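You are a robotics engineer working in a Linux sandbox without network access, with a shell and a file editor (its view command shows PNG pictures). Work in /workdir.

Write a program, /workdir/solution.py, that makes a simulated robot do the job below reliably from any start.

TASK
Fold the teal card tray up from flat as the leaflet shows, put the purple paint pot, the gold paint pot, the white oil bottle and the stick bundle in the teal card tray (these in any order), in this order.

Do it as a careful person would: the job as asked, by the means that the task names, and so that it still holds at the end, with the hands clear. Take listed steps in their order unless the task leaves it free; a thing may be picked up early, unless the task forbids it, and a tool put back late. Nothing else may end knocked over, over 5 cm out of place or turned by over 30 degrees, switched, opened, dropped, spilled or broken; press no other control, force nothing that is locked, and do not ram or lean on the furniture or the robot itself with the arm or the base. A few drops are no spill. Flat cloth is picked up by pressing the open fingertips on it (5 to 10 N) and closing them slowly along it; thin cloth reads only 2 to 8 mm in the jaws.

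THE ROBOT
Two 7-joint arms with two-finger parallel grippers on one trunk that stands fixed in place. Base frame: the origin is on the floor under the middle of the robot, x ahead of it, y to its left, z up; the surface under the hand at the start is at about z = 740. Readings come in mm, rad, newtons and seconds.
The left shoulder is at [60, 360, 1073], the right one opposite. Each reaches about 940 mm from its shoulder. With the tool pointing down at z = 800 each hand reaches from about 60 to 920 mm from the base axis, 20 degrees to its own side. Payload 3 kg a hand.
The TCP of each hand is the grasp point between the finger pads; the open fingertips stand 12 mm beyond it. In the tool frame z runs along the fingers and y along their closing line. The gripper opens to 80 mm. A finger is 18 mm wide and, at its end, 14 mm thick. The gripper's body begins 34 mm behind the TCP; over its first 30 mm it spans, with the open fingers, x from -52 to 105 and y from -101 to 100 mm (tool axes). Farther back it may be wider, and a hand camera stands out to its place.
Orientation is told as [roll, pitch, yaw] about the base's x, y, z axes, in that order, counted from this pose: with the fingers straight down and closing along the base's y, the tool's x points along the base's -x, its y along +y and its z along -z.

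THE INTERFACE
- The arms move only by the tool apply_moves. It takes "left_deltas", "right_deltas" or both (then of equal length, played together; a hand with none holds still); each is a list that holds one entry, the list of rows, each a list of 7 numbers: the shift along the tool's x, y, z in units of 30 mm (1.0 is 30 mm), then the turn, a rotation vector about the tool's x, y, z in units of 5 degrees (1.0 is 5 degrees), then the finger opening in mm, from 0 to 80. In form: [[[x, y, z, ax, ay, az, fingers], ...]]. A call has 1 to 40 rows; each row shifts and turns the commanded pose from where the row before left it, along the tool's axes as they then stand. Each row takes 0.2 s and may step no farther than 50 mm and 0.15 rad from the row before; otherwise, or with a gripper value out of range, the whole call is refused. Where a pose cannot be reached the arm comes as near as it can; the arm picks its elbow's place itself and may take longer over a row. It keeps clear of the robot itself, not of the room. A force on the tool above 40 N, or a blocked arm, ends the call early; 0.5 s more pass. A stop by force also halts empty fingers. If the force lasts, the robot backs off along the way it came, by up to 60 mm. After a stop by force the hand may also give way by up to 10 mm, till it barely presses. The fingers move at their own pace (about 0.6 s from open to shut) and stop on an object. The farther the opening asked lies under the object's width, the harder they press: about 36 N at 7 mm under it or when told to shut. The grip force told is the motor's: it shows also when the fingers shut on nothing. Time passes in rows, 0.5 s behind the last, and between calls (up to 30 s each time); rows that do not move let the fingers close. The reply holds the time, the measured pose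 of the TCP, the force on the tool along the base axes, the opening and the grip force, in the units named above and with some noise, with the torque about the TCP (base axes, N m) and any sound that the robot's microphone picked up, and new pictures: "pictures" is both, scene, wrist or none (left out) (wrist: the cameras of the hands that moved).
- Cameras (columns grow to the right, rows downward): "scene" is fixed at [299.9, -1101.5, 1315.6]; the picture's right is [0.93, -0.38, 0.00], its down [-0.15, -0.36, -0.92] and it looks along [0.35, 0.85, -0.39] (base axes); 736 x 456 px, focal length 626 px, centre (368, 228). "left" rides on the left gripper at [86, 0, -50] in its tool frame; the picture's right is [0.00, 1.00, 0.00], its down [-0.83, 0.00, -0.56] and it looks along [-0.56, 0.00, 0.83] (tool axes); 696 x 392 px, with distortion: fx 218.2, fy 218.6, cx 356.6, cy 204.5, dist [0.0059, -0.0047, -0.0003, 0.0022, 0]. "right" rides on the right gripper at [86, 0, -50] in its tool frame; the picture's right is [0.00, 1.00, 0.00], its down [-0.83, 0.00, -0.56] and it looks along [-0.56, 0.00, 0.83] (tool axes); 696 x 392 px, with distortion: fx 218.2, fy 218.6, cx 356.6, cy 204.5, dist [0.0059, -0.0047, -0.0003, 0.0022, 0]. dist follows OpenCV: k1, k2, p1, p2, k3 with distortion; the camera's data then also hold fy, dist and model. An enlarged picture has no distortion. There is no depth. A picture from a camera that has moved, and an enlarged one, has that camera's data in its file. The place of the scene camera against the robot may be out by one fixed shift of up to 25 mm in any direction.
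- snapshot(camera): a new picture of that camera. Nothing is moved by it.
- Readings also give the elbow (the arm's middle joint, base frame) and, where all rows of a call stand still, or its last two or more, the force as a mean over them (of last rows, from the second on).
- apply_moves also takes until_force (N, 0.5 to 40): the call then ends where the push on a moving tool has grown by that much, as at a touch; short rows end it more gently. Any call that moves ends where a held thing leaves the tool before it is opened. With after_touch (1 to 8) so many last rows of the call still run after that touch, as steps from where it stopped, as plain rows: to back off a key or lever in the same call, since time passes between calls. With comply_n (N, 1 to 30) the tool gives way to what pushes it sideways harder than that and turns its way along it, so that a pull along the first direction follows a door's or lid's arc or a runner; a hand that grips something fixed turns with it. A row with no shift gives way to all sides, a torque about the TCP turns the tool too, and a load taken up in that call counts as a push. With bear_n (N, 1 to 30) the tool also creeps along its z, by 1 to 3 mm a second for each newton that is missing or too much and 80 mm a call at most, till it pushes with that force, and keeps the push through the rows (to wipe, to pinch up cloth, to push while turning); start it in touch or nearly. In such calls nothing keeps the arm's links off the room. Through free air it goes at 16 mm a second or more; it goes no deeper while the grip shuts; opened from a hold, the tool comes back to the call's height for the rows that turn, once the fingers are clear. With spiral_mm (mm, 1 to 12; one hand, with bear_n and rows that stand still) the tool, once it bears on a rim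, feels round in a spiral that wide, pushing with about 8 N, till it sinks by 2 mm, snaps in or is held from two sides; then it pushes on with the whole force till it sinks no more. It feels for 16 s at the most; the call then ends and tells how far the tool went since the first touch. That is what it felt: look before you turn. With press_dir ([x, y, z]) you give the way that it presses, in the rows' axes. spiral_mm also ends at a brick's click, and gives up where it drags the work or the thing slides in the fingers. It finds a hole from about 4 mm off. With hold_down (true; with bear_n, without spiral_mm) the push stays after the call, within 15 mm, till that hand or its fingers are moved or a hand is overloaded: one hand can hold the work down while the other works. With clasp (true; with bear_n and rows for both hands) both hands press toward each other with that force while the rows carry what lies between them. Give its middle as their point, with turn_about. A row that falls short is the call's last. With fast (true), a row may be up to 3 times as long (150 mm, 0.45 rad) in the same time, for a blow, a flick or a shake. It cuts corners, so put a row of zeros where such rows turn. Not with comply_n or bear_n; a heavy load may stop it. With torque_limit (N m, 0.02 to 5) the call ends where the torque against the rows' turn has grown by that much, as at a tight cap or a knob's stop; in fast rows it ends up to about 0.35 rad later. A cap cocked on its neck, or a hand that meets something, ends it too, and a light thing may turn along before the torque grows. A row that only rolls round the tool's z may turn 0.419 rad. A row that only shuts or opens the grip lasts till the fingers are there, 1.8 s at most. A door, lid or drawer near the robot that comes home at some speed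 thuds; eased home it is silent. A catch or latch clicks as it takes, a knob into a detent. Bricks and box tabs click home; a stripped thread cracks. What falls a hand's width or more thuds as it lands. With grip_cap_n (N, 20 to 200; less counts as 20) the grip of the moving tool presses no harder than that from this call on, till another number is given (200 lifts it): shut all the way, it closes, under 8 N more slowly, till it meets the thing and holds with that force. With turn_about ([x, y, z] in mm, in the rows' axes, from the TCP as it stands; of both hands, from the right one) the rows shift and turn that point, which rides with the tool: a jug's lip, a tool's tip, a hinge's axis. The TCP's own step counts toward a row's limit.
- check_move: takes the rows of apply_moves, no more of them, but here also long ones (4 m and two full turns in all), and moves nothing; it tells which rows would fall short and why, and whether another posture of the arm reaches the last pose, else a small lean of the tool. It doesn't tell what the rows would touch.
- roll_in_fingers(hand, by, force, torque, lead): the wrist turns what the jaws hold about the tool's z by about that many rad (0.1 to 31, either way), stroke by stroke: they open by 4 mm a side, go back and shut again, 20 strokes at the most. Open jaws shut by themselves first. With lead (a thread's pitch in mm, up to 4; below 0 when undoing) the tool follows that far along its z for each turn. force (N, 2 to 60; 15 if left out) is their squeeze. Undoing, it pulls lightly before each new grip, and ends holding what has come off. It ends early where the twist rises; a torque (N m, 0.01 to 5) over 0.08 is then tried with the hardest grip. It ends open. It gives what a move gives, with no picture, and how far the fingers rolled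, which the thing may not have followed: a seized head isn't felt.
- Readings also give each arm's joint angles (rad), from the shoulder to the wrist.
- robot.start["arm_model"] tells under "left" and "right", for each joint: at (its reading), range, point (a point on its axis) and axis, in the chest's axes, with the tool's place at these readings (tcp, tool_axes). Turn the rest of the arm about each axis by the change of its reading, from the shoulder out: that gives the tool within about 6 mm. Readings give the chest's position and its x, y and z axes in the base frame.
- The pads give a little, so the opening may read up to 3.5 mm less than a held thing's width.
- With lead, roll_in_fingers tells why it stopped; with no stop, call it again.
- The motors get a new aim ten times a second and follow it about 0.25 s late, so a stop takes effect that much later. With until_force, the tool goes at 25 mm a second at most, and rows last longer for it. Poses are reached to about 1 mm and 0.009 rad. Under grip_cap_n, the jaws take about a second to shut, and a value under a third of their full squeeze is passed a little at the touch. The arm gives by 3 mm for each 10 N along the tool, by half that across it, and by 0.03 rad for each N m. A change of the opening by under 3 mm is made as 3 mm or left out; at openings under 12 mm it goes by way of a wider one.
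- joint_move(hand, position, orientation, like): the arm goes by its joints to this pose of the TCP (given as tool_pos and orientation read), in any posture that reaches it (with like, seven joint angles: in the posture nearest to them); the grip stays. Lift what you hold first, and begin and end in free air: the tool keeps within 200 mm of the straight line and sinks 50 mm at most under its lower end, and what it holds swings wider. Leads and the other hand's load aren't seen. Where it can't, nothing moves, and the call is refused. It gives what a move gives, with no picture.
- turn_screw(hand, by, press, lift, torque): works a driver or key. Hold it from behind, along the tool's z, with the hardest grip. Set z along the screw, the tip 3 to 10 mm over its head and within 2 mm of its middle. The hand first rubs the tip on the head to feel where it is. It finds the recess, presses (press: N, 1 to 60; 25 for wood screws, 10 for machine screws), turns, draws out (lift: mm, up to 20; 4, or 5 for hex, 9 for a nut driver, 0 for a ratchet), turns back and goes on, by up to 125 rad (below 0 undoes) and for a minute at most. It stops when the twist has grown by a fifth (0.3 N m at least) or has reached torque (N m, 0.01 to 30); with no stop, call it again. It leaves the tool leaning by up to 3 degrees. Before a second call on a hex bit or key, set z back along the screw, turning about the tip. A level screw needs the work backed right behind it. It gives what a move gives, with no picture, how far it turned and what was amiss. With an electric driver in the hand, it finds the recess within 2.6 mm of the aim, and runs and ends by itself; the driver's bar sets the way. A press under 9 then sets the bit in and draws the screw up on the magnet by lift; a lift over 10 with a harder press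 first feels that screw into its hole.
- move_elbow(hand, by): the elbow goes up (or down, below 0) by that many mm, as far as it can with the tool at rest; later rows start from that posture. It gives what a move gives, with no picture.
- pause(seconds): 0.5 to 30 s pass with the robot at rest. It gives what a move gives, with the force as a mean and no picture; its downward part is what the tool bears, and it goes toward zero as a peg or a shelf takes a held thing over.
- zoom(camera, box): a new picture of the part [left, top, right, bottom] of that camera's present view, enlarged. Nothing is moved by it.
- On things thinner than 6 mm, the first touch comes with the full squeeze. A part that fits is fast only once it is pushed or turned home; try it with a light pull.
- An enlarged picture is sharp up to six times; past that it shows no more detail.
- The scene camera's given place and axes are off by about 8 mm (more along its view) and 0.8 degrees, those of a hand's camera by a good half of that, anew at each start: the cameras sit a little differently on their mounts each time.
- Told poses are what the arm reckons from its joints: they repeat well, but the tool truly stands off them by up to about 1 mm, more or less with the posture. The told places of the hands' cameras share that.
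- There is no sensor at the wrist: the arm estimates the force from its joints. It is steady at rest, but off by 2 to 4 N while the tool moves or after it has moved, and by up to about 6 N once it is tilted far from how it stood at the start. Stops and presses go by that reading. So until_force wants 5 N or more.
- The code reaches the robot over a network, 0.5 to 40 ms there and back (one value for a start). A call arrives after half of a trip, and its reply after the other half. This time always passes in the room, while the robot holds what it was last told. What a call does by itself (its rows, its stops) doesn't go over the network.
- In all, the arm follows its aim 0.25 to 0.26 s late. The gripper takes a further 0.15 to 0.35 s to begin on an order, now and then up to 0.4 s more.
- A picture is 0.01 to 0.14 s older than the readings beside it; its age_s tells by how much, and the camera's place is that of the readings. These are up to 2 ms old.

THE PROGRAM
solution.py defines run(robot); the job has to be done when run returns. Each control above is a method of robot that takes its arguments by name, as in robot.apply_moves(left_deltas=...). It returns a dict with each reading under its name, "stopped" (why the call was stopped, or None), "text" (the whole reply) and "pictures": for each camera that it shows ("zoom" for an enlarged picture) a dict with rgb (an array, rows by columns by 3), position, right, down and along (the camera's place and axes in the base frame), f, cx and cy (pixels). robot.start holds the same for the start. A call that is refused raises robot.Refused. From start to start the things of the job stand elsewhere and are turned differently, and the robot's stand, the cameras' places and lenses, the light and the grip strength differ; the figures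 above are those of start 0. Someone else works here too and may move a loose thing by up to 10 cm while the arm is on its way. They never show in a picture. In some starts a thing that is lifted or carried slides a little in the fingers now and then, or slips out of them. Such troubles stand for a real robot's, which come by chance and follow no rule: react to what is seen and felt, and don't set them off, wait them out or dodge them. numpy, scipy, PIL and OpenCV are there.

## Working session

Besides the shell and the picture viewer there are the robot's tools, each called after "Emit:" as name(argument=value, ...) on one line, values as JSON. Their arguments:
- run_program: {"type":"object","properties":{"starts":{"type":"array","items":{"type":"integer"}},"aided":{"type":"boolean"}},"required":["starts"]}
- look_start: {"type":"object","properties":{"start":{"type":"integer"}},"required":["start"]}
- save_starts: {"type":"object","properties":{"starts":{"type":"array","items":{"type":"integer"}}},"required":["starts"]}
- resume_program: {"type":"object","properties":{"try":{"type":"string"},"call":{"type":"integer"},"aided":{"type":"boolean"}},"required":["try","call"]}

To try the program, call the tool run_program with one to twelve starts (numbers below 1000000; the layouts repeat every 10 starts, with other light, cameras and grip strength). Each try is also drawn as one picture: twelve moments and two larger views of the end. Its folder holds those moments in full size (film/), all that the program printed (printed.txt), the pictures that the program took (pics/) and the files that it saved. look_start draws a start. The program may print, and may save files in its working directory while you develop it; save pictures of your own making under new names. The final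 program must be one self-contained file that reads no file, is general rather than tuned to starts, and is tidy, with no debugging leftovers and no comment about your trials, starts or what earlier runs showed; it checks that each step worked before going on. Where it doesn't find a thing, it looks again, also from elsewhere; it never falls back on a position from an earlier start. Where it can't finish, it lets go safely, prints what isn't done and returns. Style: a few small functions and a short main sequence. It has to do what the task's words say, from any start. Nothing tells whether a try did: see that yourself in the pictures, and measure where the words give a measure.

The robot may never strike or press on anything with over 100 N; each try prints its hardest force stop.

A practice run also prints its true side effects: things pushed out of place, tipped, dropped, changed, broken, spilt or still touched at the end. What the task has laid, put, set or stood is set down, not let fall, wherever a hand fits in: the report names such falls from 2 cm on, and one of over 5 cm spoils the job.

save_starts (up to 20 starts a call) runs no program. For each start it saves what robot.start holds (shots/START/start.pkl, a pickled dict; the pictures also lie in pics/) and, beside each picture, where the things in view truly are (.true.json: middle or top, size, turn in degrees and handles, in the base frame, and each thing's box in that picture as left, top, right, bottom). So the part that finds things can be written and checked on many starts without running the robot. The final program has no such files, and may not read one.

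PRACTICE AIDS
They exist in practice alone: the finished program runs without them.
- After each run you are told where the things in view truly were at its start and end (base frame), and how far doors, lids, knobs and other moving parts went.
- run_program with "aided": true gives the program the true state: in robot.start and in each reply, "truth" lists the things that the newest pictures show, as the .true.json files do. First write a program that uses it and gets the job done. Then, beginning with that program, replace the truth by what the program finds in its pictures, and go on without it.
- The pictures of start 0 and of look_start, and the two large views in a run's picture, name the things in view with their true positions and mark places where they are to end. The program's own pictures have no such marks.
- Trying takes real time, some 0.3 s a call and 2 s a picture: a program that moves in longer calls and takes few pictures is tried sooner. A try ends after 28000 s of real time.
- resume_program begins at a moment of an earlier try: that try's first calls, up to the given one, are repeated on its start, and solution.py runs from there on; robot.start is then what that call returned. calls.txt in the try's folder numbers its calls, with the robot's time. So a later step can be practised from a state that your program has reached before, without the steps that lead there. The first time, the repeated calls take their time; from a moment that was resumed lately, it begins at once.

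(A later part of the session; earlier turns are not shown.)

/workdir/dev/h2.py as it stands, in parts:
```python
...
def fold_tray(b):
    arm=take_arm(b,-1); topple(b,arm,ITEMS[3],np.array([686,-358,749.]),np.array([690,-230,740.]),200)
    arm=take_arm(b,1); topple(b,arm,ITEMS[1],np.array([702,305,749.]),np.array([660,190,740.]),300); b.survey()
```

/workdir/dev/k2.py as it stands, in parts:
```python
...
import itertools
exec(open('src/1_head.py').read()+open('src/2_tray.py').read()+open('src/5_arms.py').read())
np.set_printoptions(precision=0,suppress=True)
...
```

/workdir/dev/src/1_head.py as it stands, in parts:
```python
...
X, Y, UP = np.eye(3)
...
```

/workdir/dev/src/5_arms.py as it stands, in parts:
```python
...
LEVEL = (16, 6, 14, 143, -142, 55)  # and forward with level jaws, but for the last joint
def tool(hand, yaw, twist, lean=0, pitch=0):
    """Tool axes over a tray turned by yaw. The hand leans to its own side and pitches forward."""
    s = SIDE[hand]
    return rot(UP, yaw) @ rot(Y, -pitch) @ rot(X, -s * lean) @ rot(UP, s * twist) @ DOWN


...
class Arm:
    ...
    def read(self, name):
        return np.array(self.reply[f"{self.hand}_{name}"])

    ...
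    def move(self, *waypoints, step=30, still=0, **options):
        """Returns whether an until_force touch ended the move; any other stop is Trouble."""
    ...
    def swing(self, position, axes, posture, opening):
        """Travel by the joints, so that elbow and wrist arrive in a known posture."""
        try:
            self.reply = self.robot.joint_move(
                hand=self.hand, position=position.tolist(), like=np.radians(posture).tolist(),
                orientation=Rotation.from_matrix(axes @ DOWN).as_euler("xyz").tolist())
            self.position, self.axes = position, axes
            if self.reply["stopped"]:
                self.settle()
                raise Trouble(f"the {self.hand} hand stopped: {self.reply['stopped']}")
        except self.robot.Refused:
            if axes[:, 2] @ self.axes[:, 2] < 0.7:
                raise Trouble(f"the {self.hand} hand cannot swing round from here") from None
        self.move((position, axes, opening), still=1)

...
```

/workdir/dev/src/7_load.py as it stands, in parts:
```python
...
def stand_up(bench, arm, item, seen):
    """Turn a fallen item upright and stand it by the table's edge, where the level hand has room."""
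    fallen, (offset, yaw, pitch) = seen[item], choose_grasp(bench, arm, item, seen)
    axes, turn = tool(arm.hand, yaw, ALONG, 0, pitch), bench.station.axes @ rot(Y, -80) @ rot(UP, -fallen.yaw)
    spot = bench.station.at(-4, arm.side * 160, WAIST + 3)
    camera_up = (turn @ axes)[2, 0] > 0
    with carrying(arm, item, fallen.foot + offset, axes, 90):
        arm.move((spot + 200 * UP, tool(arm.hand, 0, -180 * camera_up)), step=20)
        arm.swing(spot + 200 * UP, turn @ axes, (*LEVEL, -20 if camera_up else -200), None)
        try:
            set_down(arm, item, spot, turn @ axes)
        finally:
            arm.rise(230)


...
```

Emit:
resume_program(try="037_start2087", call=265, aided=true)

```text
start 2087: the program ran to its end; ended at 1557 s after 627 calls; force stops 0; side effects: none; picture: runs/050_start2087/film.png
truly, at the start (base frame, mm): teal card tray middle [718.0, -61.0, 741.0], turned -93.0 degrees; purple paint pot middle [702.0, 305.0, 771.0], turned -99.0 degrees; teal card tray inside top [722.0, -61.0, 743.0], turned -93.0 degrees; gold paint pot middle [811.0, 288.0, 771.0], turned -99.0 degrees; white oil bottle middle [686.0, -358.0, 781.0], turned -81.0 degrees; stick bundle middle [819.0, -336.0, 759.0], turned 9.0 degrees; teal card tray left front ear middle [638.0, 65.0, 741.0], turned to 0.0 degrees (shut 90.0, open 0.0); teal card tray left inner wall middle [728.0, 123.0, 741.0], turned to 0.0 degrees (shut 90.0, open 0.0); teal card tray left wall top middle [726.0, 93.0, 741.0], turned to 0.0 degrees (shut 90.0, open 0.0); teal card tray left outer wall middle [724.0, 64.0, 741.0], turned to 0.0 degrees (shut 90.0, open 0.0); pot board middle [752.0, 297.0, 744.0], turned -99.0 degrees; teal card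 tray front wall middle [629.0, -56.0, 741.0], turned to 0.0 degrees (shut 90.0, open 0.0); teal card tray right front ear middle [624.0, -178.0, 741.0], turned to 0.0 degrees (shut 90.0, open 0.0); teal card tray right inner wall middle [707.0, -245.0, 741.0], turned to 0.0 degrees (shut 90.0, open 0.0); teal card tray right wall top middle [709.0, -216.0, 741.0], turned to 0.0 degrees (shut 90.0, open 0.0); teal card tray right outer wall middle [711.0, -186.0, 741.0], turned to 0.0 degrees (shut 90.0, open 0.0)
truly, at the end (base frame, mm): teal card tray middle [645.0, -21.0, 741.0], turned 90.0 degrees; purple paint pot middle [660.0, 193.0, 763.0], turned 27.0 degrees; teal card tray inside top [641.0, -21.0, 743.0], turned 90.0 degrees; gold paint pot middle [613.0, 15.0, 765.0], turned -99.0 degrees; white oil bottle middle [683.0, -20.0, 775.0], turned -91.0 degrees; stick bundle middle [654.0, -22.0, 753.0], turned 90.0 degrees; pot board middle [752.0, 297.0, 744.0], turned -99.0 degrees; sundries board middle [770.0, -344.0, 744.0], turned -81.0 degrees; teal card tray left wall top middle [645.0, -116.0, 794.0], turned to 92.6 degrees (shut 90.0, open 0.0); teal card tray right wall top middle [645.0, 75.0, 794.0], turned to 91.8 degrees (shut 90.0, open 0.0); teal card tray right front ear middle [679.0, 75.0, 767.0], turned to 89.5 degrees (shut 90.0, open 0.0); teal card tray left outer wall middle [645.0, -119.0, 768.0], turned to 89.5 degrees (shut 90.0, open 0.0); teal card tray right outer wall middle [645.0, 78.0, 768.0], turned to 89.5 degrees (shut 90.0, open 0.0); teal card tray left inner wall middle [645.0, -112.0, 768.0], turned to 86.6 degrees (shut 90.0, open 0.0); teal card tray right inner wall middle [645.0, 71.0, 768.0], turned to 87.4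 degrees (shut 90.0, open 0.0); teal card tray left front ear middle [679.0, -116.0, 767.0], turned to 89.5 degrees (shut 90.0, open 0.0)
truly, parts that move: teal card tray left front ear turns from 90 (shut) to 0 (open) degrees: 0 at the start, 0 to 89.5 on the way, 89.5 at the end; teal card tray left inner wall turns from 90 (shut) to 0 (open) degrees: 0 at the start, 0 to 86.6 on the way, 86.6 at the end; teal card tray left wall top turns from 90 (shut) to 0 (open) degrees: 0 at the start, 0 to 92.6 on the way, 92.6 at the end; teal card tray left outer wall turns from 90 (shut) to 0 (open) degrees: 0 at the start, 0 to 89.5 on the way, 89.5 at the end; teal card tray front wall turns from 90 (shut) to 0 (open) degrees: 0 at the start, 0 to 90.1 on the way, 89.8 at the end; teal card tray right front ear turns from 90 (shut) to 0 (open) degrees: 0 at the start, 0 to 89.5 on the way, 89.5 at the end; teal card tray right inner wall turns from 90 (shut) to 0 (open) degrees: 0 at the start, 0 to 87.4 on the way, 87.4 at the end; teal card tray right wall top turns from 90 (shut) to 0 (open) degrees: 0 at the start, 0 to 91.8 on the way, 91.8 at the end
```

```bash
cd /workdir; dev/pr | grep -v "^t[0-9]\|  seen" | cut -c1-320 | head -60
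```

```text
grip 29.2 38.5
grip 45.4 42.5
   true [819.0, -336.0, 759.0] 9.0 0 [749.0, 770.0]
   close stick bundle (([ 820.2, -335.5,  749. ]), 9, 0.91, (([ 0,  0, 22]), np.float64(8.768531476952433), 0))
   t734 stopped in row 14 (right hand): touch 
   down -1.2
   true [666.0, 193.0, 763.0] 35.0 88 [731.0, 794.0]
   close purple paint pot (([665.7, 193.6, 740. ]), 300, 0.91, (([ 0.,  0., 25.]), np.float64(-60.46542270235733), 0))
   REFUSED joint_move it found no way there; nothing moved
   t794 stopped in row 14 (left hand): touch 
   down 0.1
purple paint pot: the left hand cannot swing round from here
   true [665.0, 193.0, 762.0] 33.0 89 [731.0, 794.0]
   close purple paint pot (([665.1, 193.3, 740. ]), 301, 0.92, (([ 0.,  0., 25.]), np.float64(-59.39233049104058), 0))
   REFUSED joint_move it found no way there; nothing moved
   t856 stopped in row 14 (left hand): touch 
   down 0.1
purple paint pot: the left hand cannot swing round from here
   true [664.0, 193.0, 762.0] 34.0 89 [731.0, 794.0]
   close purple paint pot (([664.6, 193.3, 740. ]), 300, 0.91, (([ 0.,  0., 25.]), np.float64(-59.88477570005273), 0))
   REFUSED joint_move it found no way there; nothing moved
   t918 stopped in row 12 (left hand): touch 
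   down 0.8
purple paint pot: the left hand cannot swing round from here
   true [661.0, 193.0, 763.0] 34.0 88 [731.0, 794.0]
   close purple paint pot (([661.8, 193.3, 740. ]), 300, 0.91, (([ 0.,  0., 25.]), np.float64(-60.44096602001696), 0))
   REFUSED joint_move it found no way there; nothing moved
   t980 stopped in row 15 (left hand): touch 
   down -0.9
purple paint pot: the left hand cannot swing round from here
   true [660.0, 193.0, 763.0] 33.0 88 [731.0, 794.0]
   close purple paint pot (([660.8, 193.6, 740. ]), 298, 0.91, (([ 0.,  0., 25.]), np.float64(-61.5271539229978), 0))
   REFUSED joint_move it found no way there; nothing moved
   t1042 stopped in row 15 (left hand): touch 
   down 0.0
purple paint pot: the left hand cannot swing round from here
   true [660.0, 194.0, 763.0] 33.0 88 [731.0, 794.0]
   close purple paint pot (([659.7, 194.3, 740. ]), 298, 0.91, (([ 0.,  0., 25.]), np.float64(-62.21027324051852), 0))
   REFUSED joint_move it found no way there; nothing moved
   t1103 stopped in row 14 (left hand): touch 
   down 0.6
purple paint pot: the left hand cannot swing round from here
   true [657.0, 194.0, 763.0] 32.0 88 [732.0, 794.0]
   close purple paint pot (([656.6, 193.5, 740. ]), 296, 0.91, (([ 0.,  0., 25.]), np.float64(-64.27380455325192), 0))
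   t1147 stopped in row 6 (left hand): the held thing left the tool 
purple paint pot: the left hand stopped: stopped in row 6 (left hand): the held thing left the tool; the commanded pose is now the measured one
   true [660.0, 193.0, 763.0] 27.0 88 [731.0, 794.0]
   close purple paint pot (([660. , 193.1, 740. ]), 293, 0.91, (([ 0.,  0., 25.]), np.float64(-67.24440426040047), 0))
   REFUSED joint_move it found no way there; nothing moved
   t1207 stopped in row 14 (left hand): touch 
   down -0.6
purple paint pot: the left hand cannot swing round from here
   true [811.0, 288.0, 771.0] -99.0 0 [749.0, 793.0]
   close gold paint pot (([812.5, 287.8, 749. ]), 1, 0.92, (([ 0,  0, 28]), np.int64(0), 0))
   t1266 stopped in row 14 (left hand): touch 
   down 0.9
   true [686.0, -232.0, 756.0] -68.0 90 [737.0, 774.0]
   close white oil bottle (([ 695.8, -226.6,  740. ]), 201, 0.81, (([ 0,  0, 23]), np.float64(21.437404682461874), 0))
   t1333 stopped in row 13 (right hand): touch 
   down 0.8
```

```bash
cd /workdir; for d in runs/037_*; do awk '{if ($2 ~ /^swing</) {split($2,a,"<"); if (prev !~ "^"a[2]"<") printf "%s %s after %s; ", $1,$2,prev}; prev=$2}' $d/joints.txt; echo; done; grep -B2 -A1 "^\(1[0-9][0-9]\|[0-9]*\)\.[0-9] swing<" runs/037_start2010/joints.txt | sed -n 1,8p; dev/pr | grep -v "^t[0-9]\|  seen" | tail -8 | cut -c1-200
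```

```text
724.4 swing<stand_by after shift<set_down; 727.5 swing<stand_by after rise<stand_by; 
810.8 swing<stand_by after shift<set_down; 813.8 swing<stand_by after rise<stand_by; 
713.2 swing<stand_by after shift<set_down; 716.2 swing<stand_by after rise<stand_by; 
719.8 swing<stand_by after shift<set_down; 722.9 swing<stand_by after rise<stand_by; 
739.0 swing<stand_by after shift<set_down; 740.7 swing<stand_by after rise<stand_by; 
726.1 swing<stand_by after shift<set_down; 727.8 swing<stand_by after rise<stand_by; 
716.6 swing<stand_by after shift<set_down; 
720.5 swing<stand_by after shift<set_down; 
721.2 swing<stand_by after shift<set_down; 722.9 swing<stand_by after rise<stand_by; 
717.9 swing<stand_by after shift<set_down; 721.1 swing<stand_by after rise<stand_by; 
765.0 swing<stand_by after shift<set_down; 
734.1 swing<stand_by after shift<set_down; 
1.7 stand_by<survey l [679 185 955] [ -2  23  17 107  10  47   5] [ 256  345 1332]
2.7 swing<stand_by l [679 185 955] [ -2  22  17 107  10  47   5] [ 256  345 1332]
4.4 stand_by<survey r [ 679 -185  954] [ -2  23  17 107  10  47   5] [ 258 -344 1333]
5.3 swing<stand_by r [ 679 -185  955] [ -2  22  17 107  10  47   5] [ 257 -345 1332]
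9.4 get_bearings<get_bearings l [ 717  105 1000] [  1  34  25  83 -15  65 -60] [ 298  319 1292]
12.6 get_bearings<get_bearings l [717  85 999] [  -4   38   37   80  -24   68 -134] [ 313  331 1278]
16.7 stand_by<get_bearings l [677 180 955] [  0  22  15 107  11  47   5] [ 255  341 1334]
17.7 swing<stand_by l [677 180 955] [  0  22  15 107  11  47   5] [ 255  341 1334]
   close white oil bottle (([ 582.5, -177.2,  745.7]), 4, 0.78, (([ 0,  0, 33]), np.int64(30), 0))
   t1477 stopped in row 4 (right hand): the held thing left the tool 
white oil bottle: the right hand stopped: stopped in row 4 (right hand): the held thing left the tool; the commanded pose is now the measured one
   true [605.0, -147.0, 772.0] -1.0 0 [740.0, 804.0]
   close white oil bottle (([ 605.9, -144.9,  740. ]), 89, 0.76, (([ 0,  0, 33]), np.int64(90), 0))
   t1531 stopped in row 15 (right hand): touch 
   down -0.1
Not done: still to be put in the tray: purple paint pot
```

```bash
cd /workdir/dev; python3 - <<'EOF'
def sub(f,a,b):
    s=open('src/'+f).read(); assert s.count(a)==1,(f,a,s.count(a)); open('src/'+f,'w').write(s.replace(a,b))
sub('7_load.py','''    camera_up = (turn @ axes)[2, 0] > 0
''','')
sub('7_load.py','''        arm.move((spot + 200 * UP, tool(arm.hand, 0, -180 * camera_up)), step=20)
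        arm.swing(spot + 200 * UP, turn @ axes, (*LEVEL, -20 if camera_up else -200), None)
''','''        arm.move((spot + 200 * UP, tool(arm.hand, 0, -180)), step=20)
        arm.swing(spot + 200 * UP, tool(arm.hand, 0, -180, 0, 80), (*LEVEL, -20), None)
        if (turn @ axes)[2, 0] < 0:  # the camera has to go below the hand
            arm.swing(spot + 200 * UP, turn @ axes, (*LEVEL, -200), None)
''')
sub('5_arms.py','''            if axes[:, 2] @ self.axes[:, 2] < 0.7:
''','''            if min(axes[:, 2] @ -UP, self.axes[:, 2] @ -UP) < 0.7:
''')
EOF
sed -i 's/np.array(\[690,-230,740.\]),200)/np.array([720,-185,740.]),30)/' h2.py; ./mk2 dbg.py h2.py
```

```text
(no output)
```

Emit:
resume_program(try="037_start2087", call=265, aided=true)

```text
start 2087: the program ran to its end; ended at 1879 s after 901 calls; force stops 0; side effects: none; picture: runs/051_start2087/film.png
truly, at the start (base frame, mm): teal card tray middle [718.0, -61.0, 741.0], turned -93.0 degrees; purple paint pot middle [702.0, 305.0, 771.0], turned -99.0 degrees; teal card tray inside top [722.0, -61.0, 743.0], turned -93.0 degrees; gold paint pot middle [811.0, 288.0, 771.0], turned -99.0 degrees; white oil bottle middle [686.0, -358.0, 781.0], turned -81.0 degrees; stick bundle middle [819.0, -336.0, 759.0], turned 9.0 degrees; teal card tray left front ear middle [638.0, 65.0, 741.0], turned to 0.0 degrees (shut 90.0, open 0.0); teal card tray left inner wall middle [728.0, 123.0, 741.0], turned to 0.0 degrees (shut 90.0, open 0.0); teal card tray left wall top middle [726.0, 93.0, 741.0], turned to 0.0 degrees (shut 90.0, open 0.0); teal card tray left outer wall middle [724.0, 64.0, 741.0], turned to 0.0 degrees (shut 90.0, open 0.0); pot board middle [752.0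, 297.0, 744.0], turned -99.0 degrees; teal card tray front wall middle [629.0, -56.0, 741.0], turned to 0.0 degrees (shut 90.0, open 0.0); teal card tray right front ear middle [624.0, -178.0, 741.0], turned to 0.0 degrees (shut 90.0, open 0.0); teal card tray right inner wall middle [707.0, -245.0, 741.0], turned to 0.0 degrees (shut 90.0, open 0.0); teal card tray right wall top middle [709.0, -216.0, 741.0], turned to 0.0 degrees (shut 90.0, open 0.0); teal card tray right outer wall middle [711.0, -186.0, 741.0], turned to 0.0 degrees (shut 90.0, open 0.0)
truly, at the end (base frame, mm): teal card tray middle [645.0, -21.0, 741.0], turned 90.0 degrees; purple paint pot middle [651.0, 182.0, 763.0], turned -167.0 degrees; teal card tray inside top [641.0, -21.0, 743.0], turned 90.0 degrees; gold paint pot middle [614.0, 15.0, 765.0], turned -99.0 degrees; white oil bottle middle [718.0, -186.0, 756.0], turned 124.0 degrees; stick bundle middle [654.0, -21.0, 753.0], turned 90.0 degrees; pot board middle [752.0, 297.0, 744.0], turned -99.0 degrees; sundries board middle [770.0, -344.0, 744.0], turned -81.0 degrees; teal card tray left wall top middle [645.0, -116.0, 794.0], turned to 92.6 degrees (shut 90.0, open 0.0); teal card tray left outer wall middle [645.0, -119.0, 768.0], turned to 89.5 degrees (shut 90.0, open 0.0); teal card tray right front ear middle [679.0, 74.0, 767.0], turned to 89.5 degrees (shut 90.0, open 0.0); teal card tray right wall top middle [645.0, 75.0, 794.0], turned to 91.8 degrees (shut 90.0, open 0.0); teal card tray right outer wall middle [645.0, 78.0, 768.0], turned to 89.5 degrees (shut 90.0, open 0.0); teal card tray right inner wall middle [645.0, 71.0, 768.0], turned to 87.4 degrees (shut 90.0, open 0.0); teal card tray front wall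 middle [706.0, -21.0, 768.0], turned to 90.1 degrees (shut 90.0, open 0.0); teal card tray back wall middle [584.0, -21.0, 768.0], turned to 90.4 degrees (shut 90.0, open 0.0)
truly, parts that move: teal card tray left front ear turns from 90 (shut) to 0 (open) degrees: 0 at the start, 0 to 89.5 on the way, 89.5 at the end; teal card tray left inner wall turns from 90 (shut) to 0 (open) degrees: 0 at the start, 0 to 86.6 on the way, 86.6 at the end; teal card tray left wall top turns from 90 (shut) to 0 (open) degrees: 0 at the start, 0 to 92.6 on the way, 92.6 at the end; teal card tray left outer wall turns from 90 (shut) to 0 (open) degrees: 0 at the start, 0 to 89.5 on the way, 89.5 at the end; teal card tray front wall turns from 90 (shut) to 0 (open) degrees: 0 at the start, 0 to 90.1 on the way, 90.1 at the end; teal card tray right front ear turns from 90 (shut) to 0 (open) degrees: 0 at the start, 0 to 89.5 on the way, 89.5 at the end; teal card tray right inner wall turns from 90 (shut) to 0 (open) degrees: 0 at the start, 0 to 87.4 on the way, 87.4 at the end; teal card tray right wall top turns from 90 (shut) to 0 (open) degrees: 0 at the start, 0 to 91.8 on the way, 91.8 at the end
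```

```bash
cd /workdir; dev/pr | grep -v "^t[0-9]\|  seen\|touch $" | cut -c1-200 | head -50
```

```text
grip 29.2 39.1
grip 45.4 41.8
   true [819.0, -336.0, 759.0] 9.0 0 [749.0, 770.0]
   close stick bundle (([ 820.3, -335.7,  748.9]), 9, 0.91, (([ 0,  0, 22]), np.float64(8.856857693777187), 0))
   down -0.7
   true [663.0, 190.0, 763.0] 36.0 88 [733.0, 792.0]
   close purple paint pot (([663.1, 190. , 740. ]), 300, 0.92, (([ 0.,  0., 25.]), np.float64(-60.34715030360377), 0))
   REFUSED joint_move it found no way there; nothing moved
   down 0.5
purple paint pot: the left hand cannot swing round from here
   true [660.0, 190.0, 762.0] 40.0 88 [735.0, 789.0]
   close purple paint pot (([660.3, 190. , 740. ]), 298, 0.92, (([ 0.,  0., 25.]), np.float64(-62.113018199163434), 0))
   REFUSED joint_move it found no way there; nothing moved
   down -0.2
purple paint pot: the left hand cannot swing round from here
   true [660.0, 189.0, 763.0] 39.0 88 [736.0, 790.0]
   close purple paint pot (([660. , 189.3, 740. ]), 298, 0.92, (([ 0.,  0., 25.]), np.float64(-62.26198269732373), 0))
   REFUSED joint_move it found no way there; nothing moved
   down -1.2
purple paint pot: the left hand cannot swing round from here
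   true [661.0, 186.0, 763.0] 38.0 88 [736.0, 790.0]
   close purple paint pot (([660.8, 186.4, 740. ]), 297, 0.91, (([ 0.,  0., 25.]), np.float64(-63.204399891219396), 0))
   REFUSED joint_move it found no way there; nothing moved
   down -0.5
purple paint pot: the left hand cannot swing round from here
   true [661.0, 186.0, 763.0] 38.0 88 [736.0, 790.0]
   close purple paint pot (([660.3, 186.5, 740. ]), 295, 0.91, (([ 0.,  0., 25.]), np.float64(-64.80776833076982), 0))
   REFUSED joint_move it found no way there; nothing moved
   down -0.2
purple paint pot: the left hand cannot swing round from here
   true [660.0, 186.0, 763.0] 37.0 88 [736.0, 790.0]
   close purple paint pot (([660.1, 186.1, 740. ]), 295, 0.91, (([ 0.,  0., 25.]), np.float64(-64.86993139500203), 0))
   REFUSED joint_move it found no way there; nothing moved
   down -1.1
purple paint pot: the left hand cannot swing round from here
   true [658.0, 184.0, 763.0] 39.0 88 [736.0, 789.0]
   close purple paint pot (([658.1, 184. , 740. ]), 294, 0.89, (([ 0.,  0., 25.]), np.float64(-66.32136516081437), 0))
   REFUSED joint_move it found no way there; nothing moved
   down -0.7
purple paint pot: the left hand cannot swing round from here
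   true [652.0, 181.0, 763.0] -167.0 88 [736.0, 790.0]
   close purple paint pot (([651.6, 181.6, 740. ]), 293, 0.91, (([ 0.,  0., 25.]), np.float64(-66.93977505353223), 0))
   REFUSED joint_move it found no way there; nothing moved
   down -0.6
purple paint pot: the left hand cannot swing round from here
   true [811.0, 288.0, 771.0] -99.0 0 [749.0, 793.0]
   close gold paint pot (([812.2, 287.7, 749. ]), -35, 0.92, (([ 0,  0, 28]), np.int64(0), 0))
   down 0.9
   true [718.0, -186.0, 756.0] 124.0 90 [737.0, 774.0]
   close white oil bottle None
```

```bash
cd /workdir; ls; ls dev dev/src; wc -l dev/src/*; cat dev/mk2; cat dev/src/1_head.py dev/src/5_arms.py
```

```text
__pycache__
dev
pics
runs
shots
solution.py
start0
dev:
dbg.py
e1.py
e10.py
e11.py
e12.py
e13.py
e2.py
e3.py
e4.py
e5.py
e6.py
e7.py
e8.py
e9.py
h1.py
h2.py
k1.py
k2.py
k3.py
kin.py
l1.py
l2.py
l3.py
lib.py
mk
mk2
mont
p1.py
p2.py
p3.py
p4.py
p5.py
pr
resume_load.py
sm
src
src_026
src_032
src_037
st.py
t0.py
t1.py
t10.py
t11.py
t12.py
t13.py
t2.py
t3.py
t4.py
t5.py
t6.py
t7.py
t8.py
t9.py
x1.py

dev/src:
1_head.py
2_tray.py
3_see.py
4_items.py
5_arms.py
6_job.py
7_load.py
8_run.py
   48 dev/src/1_head.py
   73 dev/src/2_tray.py
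  205 dev/src/3_see.py
  139 dev/src/4_items.py
  117 dev/src/5_arms.py
  344 dev/src/6_job.py
  192 dev/src/7_load.py
    9 dev/src/8_run.py
 1127 total
#!/bin/bash
cd /workdir/dev; cat src/*.py "$@" > ../solution.py; python3 -m py_compile ../solution.py
"""Fold the roll-end card tray up from its flat blank, then load it.

The blank is slid to the table's edge so that a finger can get under its flaps. One hand
holds it while the other over-bends each crease, as card springs back. After every step a
model of the tray is fitted to the hand cameras' pictures to tell where it is and how far
each crease is folded. Lengths are in mm and angles in degrees.
"""
import contextlib
import itertools
from dataclasses import dataclass
from typing import Callable

import cv2
import numpy as np
from scipy.ndimage import map_coordinates
from scipy.spatial.transform import Rotation

TABLE = 740.0
X, Y, UP = np.eye(3)
SIDE = {"left": 1, "right": -1}
NEAR, FAR = -1, 1

# The blank: half sizes between creases, then the panels' lengths.
CARD, HALF_WIDTH, HALF_LENGTH, EAR_CREASE = 3.0, 61.5, 98.0, 94.5
WALL, OUTER, TOP, INNER = 52.6, 53.0, 7.0, 52.2
EAR = [(2, 0), (50.5, 0), (48.5, 33.5), (35, 58), (6, 58), (2, 54)]


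class Trouble(Exception):
    """A step went wrong; it may be tried again after a new look."""


class Slipped(Trouble):
    """What was between the fingers has left them."""


class GiveUp(Exception):
    """A step could not be done."""


def rot(axis, degrees):
    return Rotation.from_rotvec(axis * degrees, degrees=True).as_matrix()


def heading(degrees):
    return np.array([np.cos(np.radians(degrees)), np.sin(np.radians(degrees))])


# ---------------------------------------------------------------- moving

DOWN = np.diag([-1.0, 1, -1])
FINGERTIP = np.array([[i * x, j * 14, z] for i in (-1, 1) for j in (-1, 1) for x, z in ((5, 12), (7.8, 10.8), (9, 8))])
ALONG, ACROSS = 0, -90  # twists of the hand: jaws closing along the tray, or across it with the camera outward
OVERHAND = (0, 10, 20, 125, 15, 42, 3)  # joint angles with the elbow up and the fingers pointing down
UNDERHAND = (35, 15, 5, 145, -131, 56, 73)  # with the fingers pointing forward and the camera outward
LEVEL = (16, 6, 14, 143, -142, 55)  # and forward with level jaws, but for the last joint


def tool(hand, yaw, twist, lean=0, pitch=0):
    """Tool axes over a tray turned by yaw. The hand leans to its own side and pitches forward."""
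    s = SIDE[hand]
    return rot(UP, yaw) @ rot(Y, -pitch) @ rot(X, -s * lean) @ rot(UP, s * twist) @ DOWN


def touching(point, axes, push):
    """The TCP at which the shut fingertips, pushing that way, just touch the point."""
    corners = FINGERTIP @ axes.T
    depth = corners @ push
    lead = np.average(corners, 0, np.exp((depth - depth.max()) / 1.5))
    return point - lead - push * (depth.max() - lead @ push)


def tilt_and_twist(hand, axes):
    """Tool axes as three numbers in which a straight line keeps within the wrist's range."""
    tilt = Rotation.align_vectors([axes[:, 2]], [-UP])[0]
    flat, s = tilt.inv().as_matrix() @ axes @ DOWN, SIDE[hand]
    return np.r_[tilt.as_rotvec()[:2], s * ((s * np.arctan2(flat[1, 0], flat[0, 0]) + 4.1) % (2 * np.pi) - 4.1)]


def axes_of(numbers):
    return (Rotation.from_rotvec([*numbers[:2], 0]) * Rotation.from_rotvec(numbers[2] * UP)).as_matrix() @ DOWN


class Arm:
    """One arm, moved through waypoints (TCP, tool axes, opening); None keeps what is."""

    def __init__(self, robot, hand):
        self.robot, self.hand, self.side, self.reply = robot, hand, SIDE[hand], robot.start
        self.opening, self.clicks = 80.0, 0
        self.settle()

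    def read(self, name):
        return np.array(self.reply[f"{self.hand}_{name}"])

    def settle(self):
        self.position = self.read("tool_pos")
        self.axes = Rotation.from_euler("xyz", self.read("orientation")).as_matrix() @ DOWN

    def rows_to(self, step, position=None, axes=None, opening=None):
        shift = np.zeros(3) if position is None else position - self.position
        first, last = (tilt_and_twist(self.hand, m) for m in (self.axes, self.axes if axes is None else axes))
        count = max(1, int(np.ceil(max(np.linalg.norm(shift) / step, np.linalg.norm(last - first) / min(0.12, step / 60)))))
        self.opening = self.opening if opening is None else float(opening)
        for row in range(1, count + 1):
            following = axes_of(first + (last - first) * row / count)
            turn = Rotation.from_matrix(self.axes.T @ following).as_rotvec(degrees=True)
            yield [*(self.axes.T @ shift / count / 30).tolist(), *(turn / 5).tolist(), self.opening]
            self.position, self.axes = self.position + shift / count, following

    def move(self, *waypoints, step=30, still=0, **options):
        """Returns whether an until_force touch ended the move; any other stop is Trouble."""
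        rows = [row for waypoint in waypoints for row in self.rows_to(step, *waypoint)]
        rows += [[0.0] * 6 + [self.opening]] * still
        for first in range(0, len(rows), 40):
            self.reply = self.robot.apply_moves(**{f"{self.hand}_deltas": [rows[first:first + 40]]}, **options)
            self.clicks += sum(line.count("click") for line in self.reply["text"].splitlines() if "heard" in line)
            stopped, short = self.reply["stopped"], "out of reach" in self.reply["text"]
            if stopped or short:
                self.settle()
                if "until_force" in options and not short and "force" in stopped:
                    return True
                why = stopped or "out of reach"
                raise (Slipped if "left the tool" in why else Trouble)(f"the {self.hand} hand stopped: {why}")
        return False

    def swing(self, position, axes, posture, opening):
        """Travel by the joints, so that elbow and wrist arrive in a known posture."""
        try:
            self.reply = self.robot.joint_move(
                hand=self.hand, position=position.tolist(), like=np.radians(posture).tolist(),
                orientation=Rotation.from_matrix(axes @ DOWN).as_euler("xyz").tolist())
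            self.position, self.axes = position, axes
            if self.reply["stopped"]:
                self.settle()
                raise Trouble(f"the {self.hand} hand stopped: {self.reply['stopped']}")
        except self.robot.Refused:
            if min(axes[:, 2] @ -UP, self.axes[:, 2] @ -UP) < 0.7:
                raise Trouble(f"the {self.hand} hand cannot swing round from here") from None
        self.move((position, axes, opening), still=1)

    def shift(self, offset, **options):
        return self.move((self.position + offset,), **options)

    def jaws(self, opening):
        self.move((None, None, opening), still=4)
        return float(self.read("width"))

    def rise(self, height):
        if self.position[2] < TABLE + height:
            self.move((np.r_[self.position[:2], TABLE + height],))

    def come_down(self, position, axes, opening, last=45):
        """Travel clear of everything, then feel the last stretch down."""
        self.rise(140)
        self.move((np.r_[position[:2], max(TABLE + 140, position[2] + last)], axes, opening), (position + last * UP,))
        if self.move((position,), step=5, still=1, until_force=10):
            raise Trouble(f"the {self.hand} hand met something on its way down")

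    def withdraw(self):
        """Leave whatever the fingers hold or push."""
        self.jaws(min(80, float(self.read("width")) + 12))
        self.shift(-50 * self.axes[:, 2], step=10)
        self.rise(140)
```

```bash
cd /workdir; cat dev/src/7_load.py dev/src/8_run.py; cat dev/dbg.py dev/h2.py
```

```text
# ---------------------------------------------------------------- loading

def two_views(bench, arm, position, axes):
    """A view from beside the position, toward the robot's middle, then one from the position itself."""
    views, inward = [], -np.copysign(1, axes[1, 1] * position[1]) * axes[:, 1]
    arm.rise(140)
    for aside in (80, 0):
        arm.move((position + aside * (inward + UP / 4), axes, 80), still=1)
        views.append(bench.view(arm))
    return views


def take_stock(bench):
    """Find the items in the tray and on both sides of it, looking from elsewhere while any is missing."""
    seen, looks, arms = {}, [], bench.pair(bench.tray.centre[1])
    for back, y, height in ((0, 300, 220), (60, 230, 280), (-40, 320, 180), (150, 330, 240)):
        places = [(arms[0], bench.tray.at(60 - back / 2, arms[0].side * 40, height - 40))]
        places += [(arm, np.array([750 - back, arm.side * y, TABLE + height])) for arm in arms]
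        for arm, position in places:
            with contextlib.suppress(Trouble):
                views = two_views(bench, take_arm(bench, arm.side), position, tool(arm.hand, 0, ALONG))
                looks.append((views, [bench.station.centre[0] - OVERHANG + 200, position[1] * 0.8]))
        for item, find in itertools.product(ITEMS, (locate, locate_fallen)):
            if item not in seen and (item.rings or find is locate):
                sightings = filter(None, (find(views, item, middle, [210, 290]) for views, middle in looks[-3:]))
                if best := max(sightings, key=lambda sighting: sighting.score, default=None):
                    seen[item] = best
        if len(seen) == len(ITEMS):
            break
    return seen


def in_tray(bench, sighting):
    return sighting is not None and np.all(abs(bench.tray.local(sighting.foot)[:2]) < [55, 85])


def obstacles(bench, item, seen):
    """(top, radius) of the other items and of points round the tray's rim."""
    rim = [(a * 61, along) for a in (-1, 1) for along in range(-96, 97, 16)]
    rim += [(across, s * 95) for s in (-1, 1) for across in range(-48, 49, 16)]
    others = [(seen[other].foot + other.size[2] * UP, other.size[1] / 2) for other in seen if other != item]
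    return others + [(bench.tray.at(*point, 57), 4) for point in rim]


def choose_grasp(bench, arm, item, seen):
    """The plainest grasp (offset from the item's foot, yaw, pitch) within reach and clear of everything else."""
    sighting, tops = seen[item], obstacles(bench, item, seen)

    def room(grasp):
        offset, yaw, pitch = grasp
        (cos, sin), tcp = heading(yaw), sighting.foot + rot(UP, yaw) @ offset
        reach = 800 + 3.5 * pitch * cos - np.hypot(*(tcp[:2] - [60, arm.side * 360]))
        gaps = [reach, 535 - abs(tcp[1]) - max(101 * abs(cos) + 35 * abs(sin), -105 * arm.side * sin, 70)]
        for top, radius in tops:
            x, y, z = (top - tcp) @ rot(UP, yaw)
            low, high, half = (-105, 52, 101) if z > 34.5 - 1.8 * pitch else (-9, 9, item.size[1] / 2 + 34)
            gaps.append(np.hypot(max(low - x, x - high, 0), max(abs(y) - half, 0)) - radius)
        return min(*gaps, 8)

    shifts = (0, -25, 25, -45, 45) if item.long else (0,)
    heights = (item.size[1] / 2 + 2, 23) if sighting.fallen else (item.grip,)
    offsets = [np.array([shift, 0, height]) for shift in shifts for height in heights]
    if item.long or sighting.fallen:
        yaws = (sighting.yaw + 90) % 180 - 90 + arm.side * np.array([0, -180])
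    else:
        yaws = arm.side * np.array([0, -30, 30, -60, 60, -90, 90])
    return max(((offset, yaw, pitch) for pitch in (0, 6, 12) for offset in offsets for yaw in yaws), key=room)


def close_in(bench, arm, item, seen):
    """Hover over the item and measure it, again and again till it stays put."""
    find = locate_fallen if seen[item].fallen else locate
    for _ in range(4):
        foot, (offset, yaw, pitch) = seen[item].foot, choose_grasp(bench, arm, item, seen)
        hover = foot + np.r_[(min(offset[0], 0) - 10) * heading(yaw), 125]
        seen[item] = find(two_views(bench, arm, hover, tool(arm.hand, yaw, ALONG, 0, pitch)), item, foot, 130)
        if not seen[item]:
            break
        if np.linalg.norm(seen[item].foot - foot) < 15:
            return
    raise Trouble("it is no longer where it was seen")


def holds(arm, item):
    return abs(arm.read("width") - item.size[1]) < 5 and abs(arm.read("gripper_force")) > 10


def set_down(arm, item, tcp, axes):
    """Carry the item over its place, lower it till it stands there, and let go."""
    arm.move((np.r_[tcp[:2], arm.position[2]], axes), step=20, still=1)
    if not holds(arm, item):
        raise Slipped("it is no longer in the fingers")
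    if not arm.move((tcp + 16 * UP,), step=5, until_force=7):
        arm.move((tcp - 12 * UP,), step=1.5, still=1, until_force=7)
    if arm.position[2] > tcp[2] + 16:
        raise Trouble("something is in its place")
    arm.jaws(item.size[1] + 7)
    arm.shift(75 * UP, step=8)


@contextlib.contextmanager
def carrying(arm, item, tcp, axes, lift):
    """Pick the item up; if the errand fails with the item still in the fingers, put it back."""
    arm.move((np.r_[tcp[:2], arm.position[2]], axes, item.size[1] + 24), still=2)
    if arm.move((tcp,), step=5, still=1, until_force=10) and arm.position[2] > tcp[2] + 5:
        raise Trouble("the hand met something on its way down")
    arm.jaws(item.size[1] - 8)
    if not holds(arm, item):
        raise Trouble("it is not in the fingers")
    posture = np.degrees(arm.read("joint angles"))
    try:
        arm.shift(lift * UP, step=12)
        yield
    except Trouble:
        if holds(arm, item):
            arm.rise(180)
            arm.swing(tcp + 150 * UP, axes, posture, None)
            set_down(arm, item, tcp, axes)
        raise


def follow_tray(bench, arm):
    """Notice from above if the tray has been moved since the last survey."""
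    with contextlib.suppress(Trouble):
        shapes = [Silhouette(bench.view(arm), closed=True)]
        now = fit_place(shapes, bench.tray)
        if misfit(shapes, bench.tray) > 0.05 + 2 * misfit(shapes, now):
            bench.tray = now


def put_in(bench, arm, item, seen):
    """Carry the item just clear of the walls and the other items, and stand it in its place."""
    offset, yaw, pitch = choose_grasp(bench, arm, item, seen)
    clear = max(top[2] for top, _ in obstacles(bench, item, seen)) + 11

    def holding(foot, turn):
        return foot + rot(UP, turn) @ offset, tool(arm.hand, turn, ALONG, 0, pitch)

    def in_place(height):
        return holding(bench.tray.at(*item.place, height), bench.tray.yaw + item.long * arm.side * ACROSS)

    with carrying(arm, item, *holding(seen[item].foot, yaw), clear - seen[item].foot[2]):
        arm.move(in_place(clear - TABLE), step=20, still=1)
        follow_tray(bench, arm)
        set_down(arm, item, *in_place(CARD))


def stand_up(bench, arm, item, seen):
    """Turn a fallen item upright and stand it by the table's edge, where the level hand has room."""
    fallen, (offset, yaw, pitch) = seen[item], choose_grasp(bench, arm, item, seen)
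    axes, turn = tool(arm.hand, yaw, ALONG, 0, pitch), bench.station.axes @ rot(Y, -80) @ rot(UP, -fallen.yaw)
    spot = bench.station.at(-4, arm.side * 160, WAIST + 3)
    with carrying(arm, item, fallen.foot + offset, axes, 90):
        arm.move((spot + 200 * UP, tool(arm.hand, 0, -180)), step=20)
        arm.swing(spot + 200 * UP, tool(arm.hand, 0, -180, 0, 80), (*LEVEL, -20), None)
        if (turn @ axes)[2, 0] < 0:  # the camera has to go below the hand
            arm.swing(spot + 200 * UP, turn @ axes, (*LEVEL, -200), None)
        try:
            set_down(arm, item, spot, turn @ axes)
        finally:
            arm.rise(230)


def load_tray(bench):
    """An item counts once the hand has set it down in the tray and it is seen there."""
    bench.loading, settled, tries = True, set(), dict.fromkeys(ITEMS, 0)
    while True:
        seen = take_stock(bench)
        settled -= {item for item in seen if not in_tray(bench, seen[item])}
        left_out = [item for item in ITEMS if item not in settled or item not in seen]
        if not left_out:
            return
        item = next((item for item in left_out if item in seen and tries[item] < 8), None)
        if not item:
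            raise GiveUp("still to be put in the tray: " + ", ".join(item.name for item in left_out))
        tries[item] += 1
        if in_tray(bench, seen[item]):
            settled.add(item)  # it fell in, and gets this one try to be set right
        try:
            arm = take_arm(bench, seen[item].foot[1])
            close_in(bench, arm, item, seen)
            if seen[item].fallen:
                stand_up(bench, arm, item, seen)
            else:
                put_in(bench, arm, item, seen)
                settled.add(item)
        except Trouble as trouble:
            print(f"{item.name}: {trouble}")
            bench.let_go()
        bench.survey()


def run(robot):
    bench = Bench(robot)
    try:
        get_bearings(bench)
        fold_tray(bench)
        load_tray(bench)
    except (GiveUp, Trouble, robot.Refused) as failure:
        print(f"Not done: {failure}")
        bench.let_go()
import pickle,inspect
JL=open('joints.txt','w')
np.set_printoptions(precision=1,suppress=True,linewidth=200)
_run=run; TR={}; LOG=[]; EL=[0,0]
class _R:
    def __init__(s,r): s.r=r; s.start=r.start; s.Refused=r.Refused; s.t=0
    def __getattr__(s,n):
        def f(**k):
            try: r=getattr(s.r,n)(**k); s.t=r.get('t',s.t)
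            except s.Refused as e: print('   REFUSED',n,str(e)[:300]); raise
            TR.update({t['name'].replace('teal card tray ',''):t for t in r.get('truth') or []})
            x=' | '.join(l for l in r['text'].split('\n') if 'heard' in l or 'out of reach' in l)
            if x or r.get('stopped'): print(f'   t{s.t:.0f}',str(r.get('stopped') or '').replace('the force on the tool changed by as much as was asked','touch').split('; the commanded')[0][:150],x[:200])
            EL[0]=max(EL[0],r.get('left_elbow',[0,0])[1]); EL[1]=min(EL[1],r.get('right_elbow',[0,0])[1])
            if n=='apply_moves' or n=='joint_move': JL.write('%.1f %s '%(s.t,inspect.stack()[2].function+'<'+inspect.stack()[3].function)+' '.join('%s %s %s %s'%(h[0],np.int32(r[h+'_tool_pos']),np.int32(np.degrees(r[h+'_joint angles'])),np.int32(r[h+'_elbow'])) for h in SIDE if h+'_deltas' in k or k.get('hand')==h)+'\n'); JL.flush()
            return r
        return f
def _true():
    t=TR.get('teal card tray')
    if not t: return None
    T=Tray(t['centre'],t['yaw']%180-90); A={}
    for n,u in TR.items():
        if 'now' not in u: continue
        a,l,_=T.local(np.array(u['centre'])); a,l=int(np.sign(a)),int(np.sign(l))
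        k=('ear',a,l) if 'ear' in n else ('end',0,l) if 'outer' in n else ('roll',0,l) if ('inner' in n or 'top' in n) else ('wall',a,0)
        A[k]=A.get(k,0)+u['now']
    return np.r_[T.numbers()[:3],[A.get(c,-99) for c in Tray.CREASES]]
def _truth(b):
    t=_true()
    return '' if t is None else 'err %s  true %s'%(b.tray.numbers()[:3]-t[:3],' '.join('%.0f'%v for v in t[3:]))
_survey=Bench.survey
def survey(b,*d):
    TR.clear(); e=b.tray.numbers(); T=_survey(b,*d)
    LOG.append(dict(pics=[v.picture for v in b.views],mounts=b.mounts.copy(),expected=e,doubtful=d,true=_true(),loading=b.loading,things=dict(TR)))
    print(f't{b.robot.t:.0f}',T.numbers()[:3],' '.join('%.0f'%v for v in T.numbers()[3:]),'fit %.3f'%misfit([Silhouette(v,b.loading) for v in b.views],T),_truth(b),'el %.0f %.0f'%tuple(EL)); EL[:]=0,0; return T
Bench.survey=survey
_gb=get_bearings
def get_bearings(b):
    _gb(b); print('cal',b.mounts.ravel(),'station',b.station.numbers()[:3],_truth(b))
_ci=close_in
def close_in(b,arm,item,seen):
    try: _ci(b,arm,item,seen)
    finally:
        t=TR.get(item.name)
        if t: print('   true',t['centre'],t['yaw'],t['tilt'],t['foot_top_z'])
def run(robot):
    try: _run(_R(robot))
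    except Exception: import traceback; print(traceback.format_exc()[-1500:])
    finally: pickle.dump(LOG,open('log.pkl','wb')); print('\n'*2600)
_ts=take_stock
def take_stock(b):
    seen=_ts(b); print('   seen',[(o.name[:4],b.tray.local(s.foot) if in_tray(b,s) else s.foot,round(float(s.score),2))+('FALLEN',round(s.yaw))*s.fallen for o,s in seen.items()]); return seen
_ci2=close_in
def close_in(b,arm,item,seen):
    try: _ci2(b,arm,item,seen)
    finally:
        s=seen[item]; print('   close',item.name,s and (s.foot,round(s.yaw),round(float(s.score),2),choose_grasp(b,arm,item,seen)))
_sd=set_down
def set_down(arm,item,tcp,axes):
    sh=arm.shift
    def shift(*a,**k): print('   down %.1f'%(arm.position[2]-tcp[2])); return sh(*a,**k)
    arm.shift=shift
    try: _sd(arm,item,tcp,axes)
    finally: del arm.shift
# harness: lay items on their sides and record views
def setup(b,mounts,station,tray):
    b.mounts[:]=np.array(mounts).reshape(2,6); b.station=Tray(station[:2],station[2]); b.loading=True
    b.tray=Tray(tray[:2],tray[2],{c:(180 if c[0]=='roll' else 90) for c in Tray.CREASES}); b.survey()
def truth(b,arm,name):
    t=[t for c in (arm.hand,'scene') for t in b.robot.snapshot(camera=c)['truth'] if t['name']==name]
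    return t[0] if t else None
def topple(b,arm,item,foot,to,psi):
    """lay it at `to` with its head toward psi"""
    g=33; yaw=-arm.side*90
    A=tool(arm.hand,yaw,ALONG,0,-40); p=foot+g*UP
    arm.rise(140); arm.move((p+120*UP,A,70),(p-40*A[:,2],)); arm.move((p,),step=6,still=1); w=arm.jaws(item.size[1]-8)
    print('grip',w,arm.read('gripper_force'))
    arm.move((p+90*UP,),step=15); B=tool(arm.hand,psi+180,ALONG,0,25)
    z=g*np.cos(np.radians(65))+item.size[1]/2*np.sin(np.radians(65))+2
    arm.move((np.r_[to[:2],p[2]+90],B),step=20); arm.move((np.r_[to[:2],to[2]+z],),step=6,still=1)
    arm.jaws(70); arm.rise(140); b.robot.pause(seconds=3)

def get_bearings(b): setup(b,[-0.1,2.2,2,-0.6,-0.1,-0.4,1.5,3.5,-3.9,-0.6,0.1,-0.2],[585.4,-21,-0.2],[646,-21,0])
def fold_tray(b):
    arm=take_arm(b,-1); topple(b,arm,ITEMS[3],np.array([686,-358,749.]),np.array([720,-185,740.]),30)
    arm=take_arm(b,1); topple(b,arm,ITEMS[1],np.array([702,305,749.]),np.array([660,190,740.]),300); b.survey()
```

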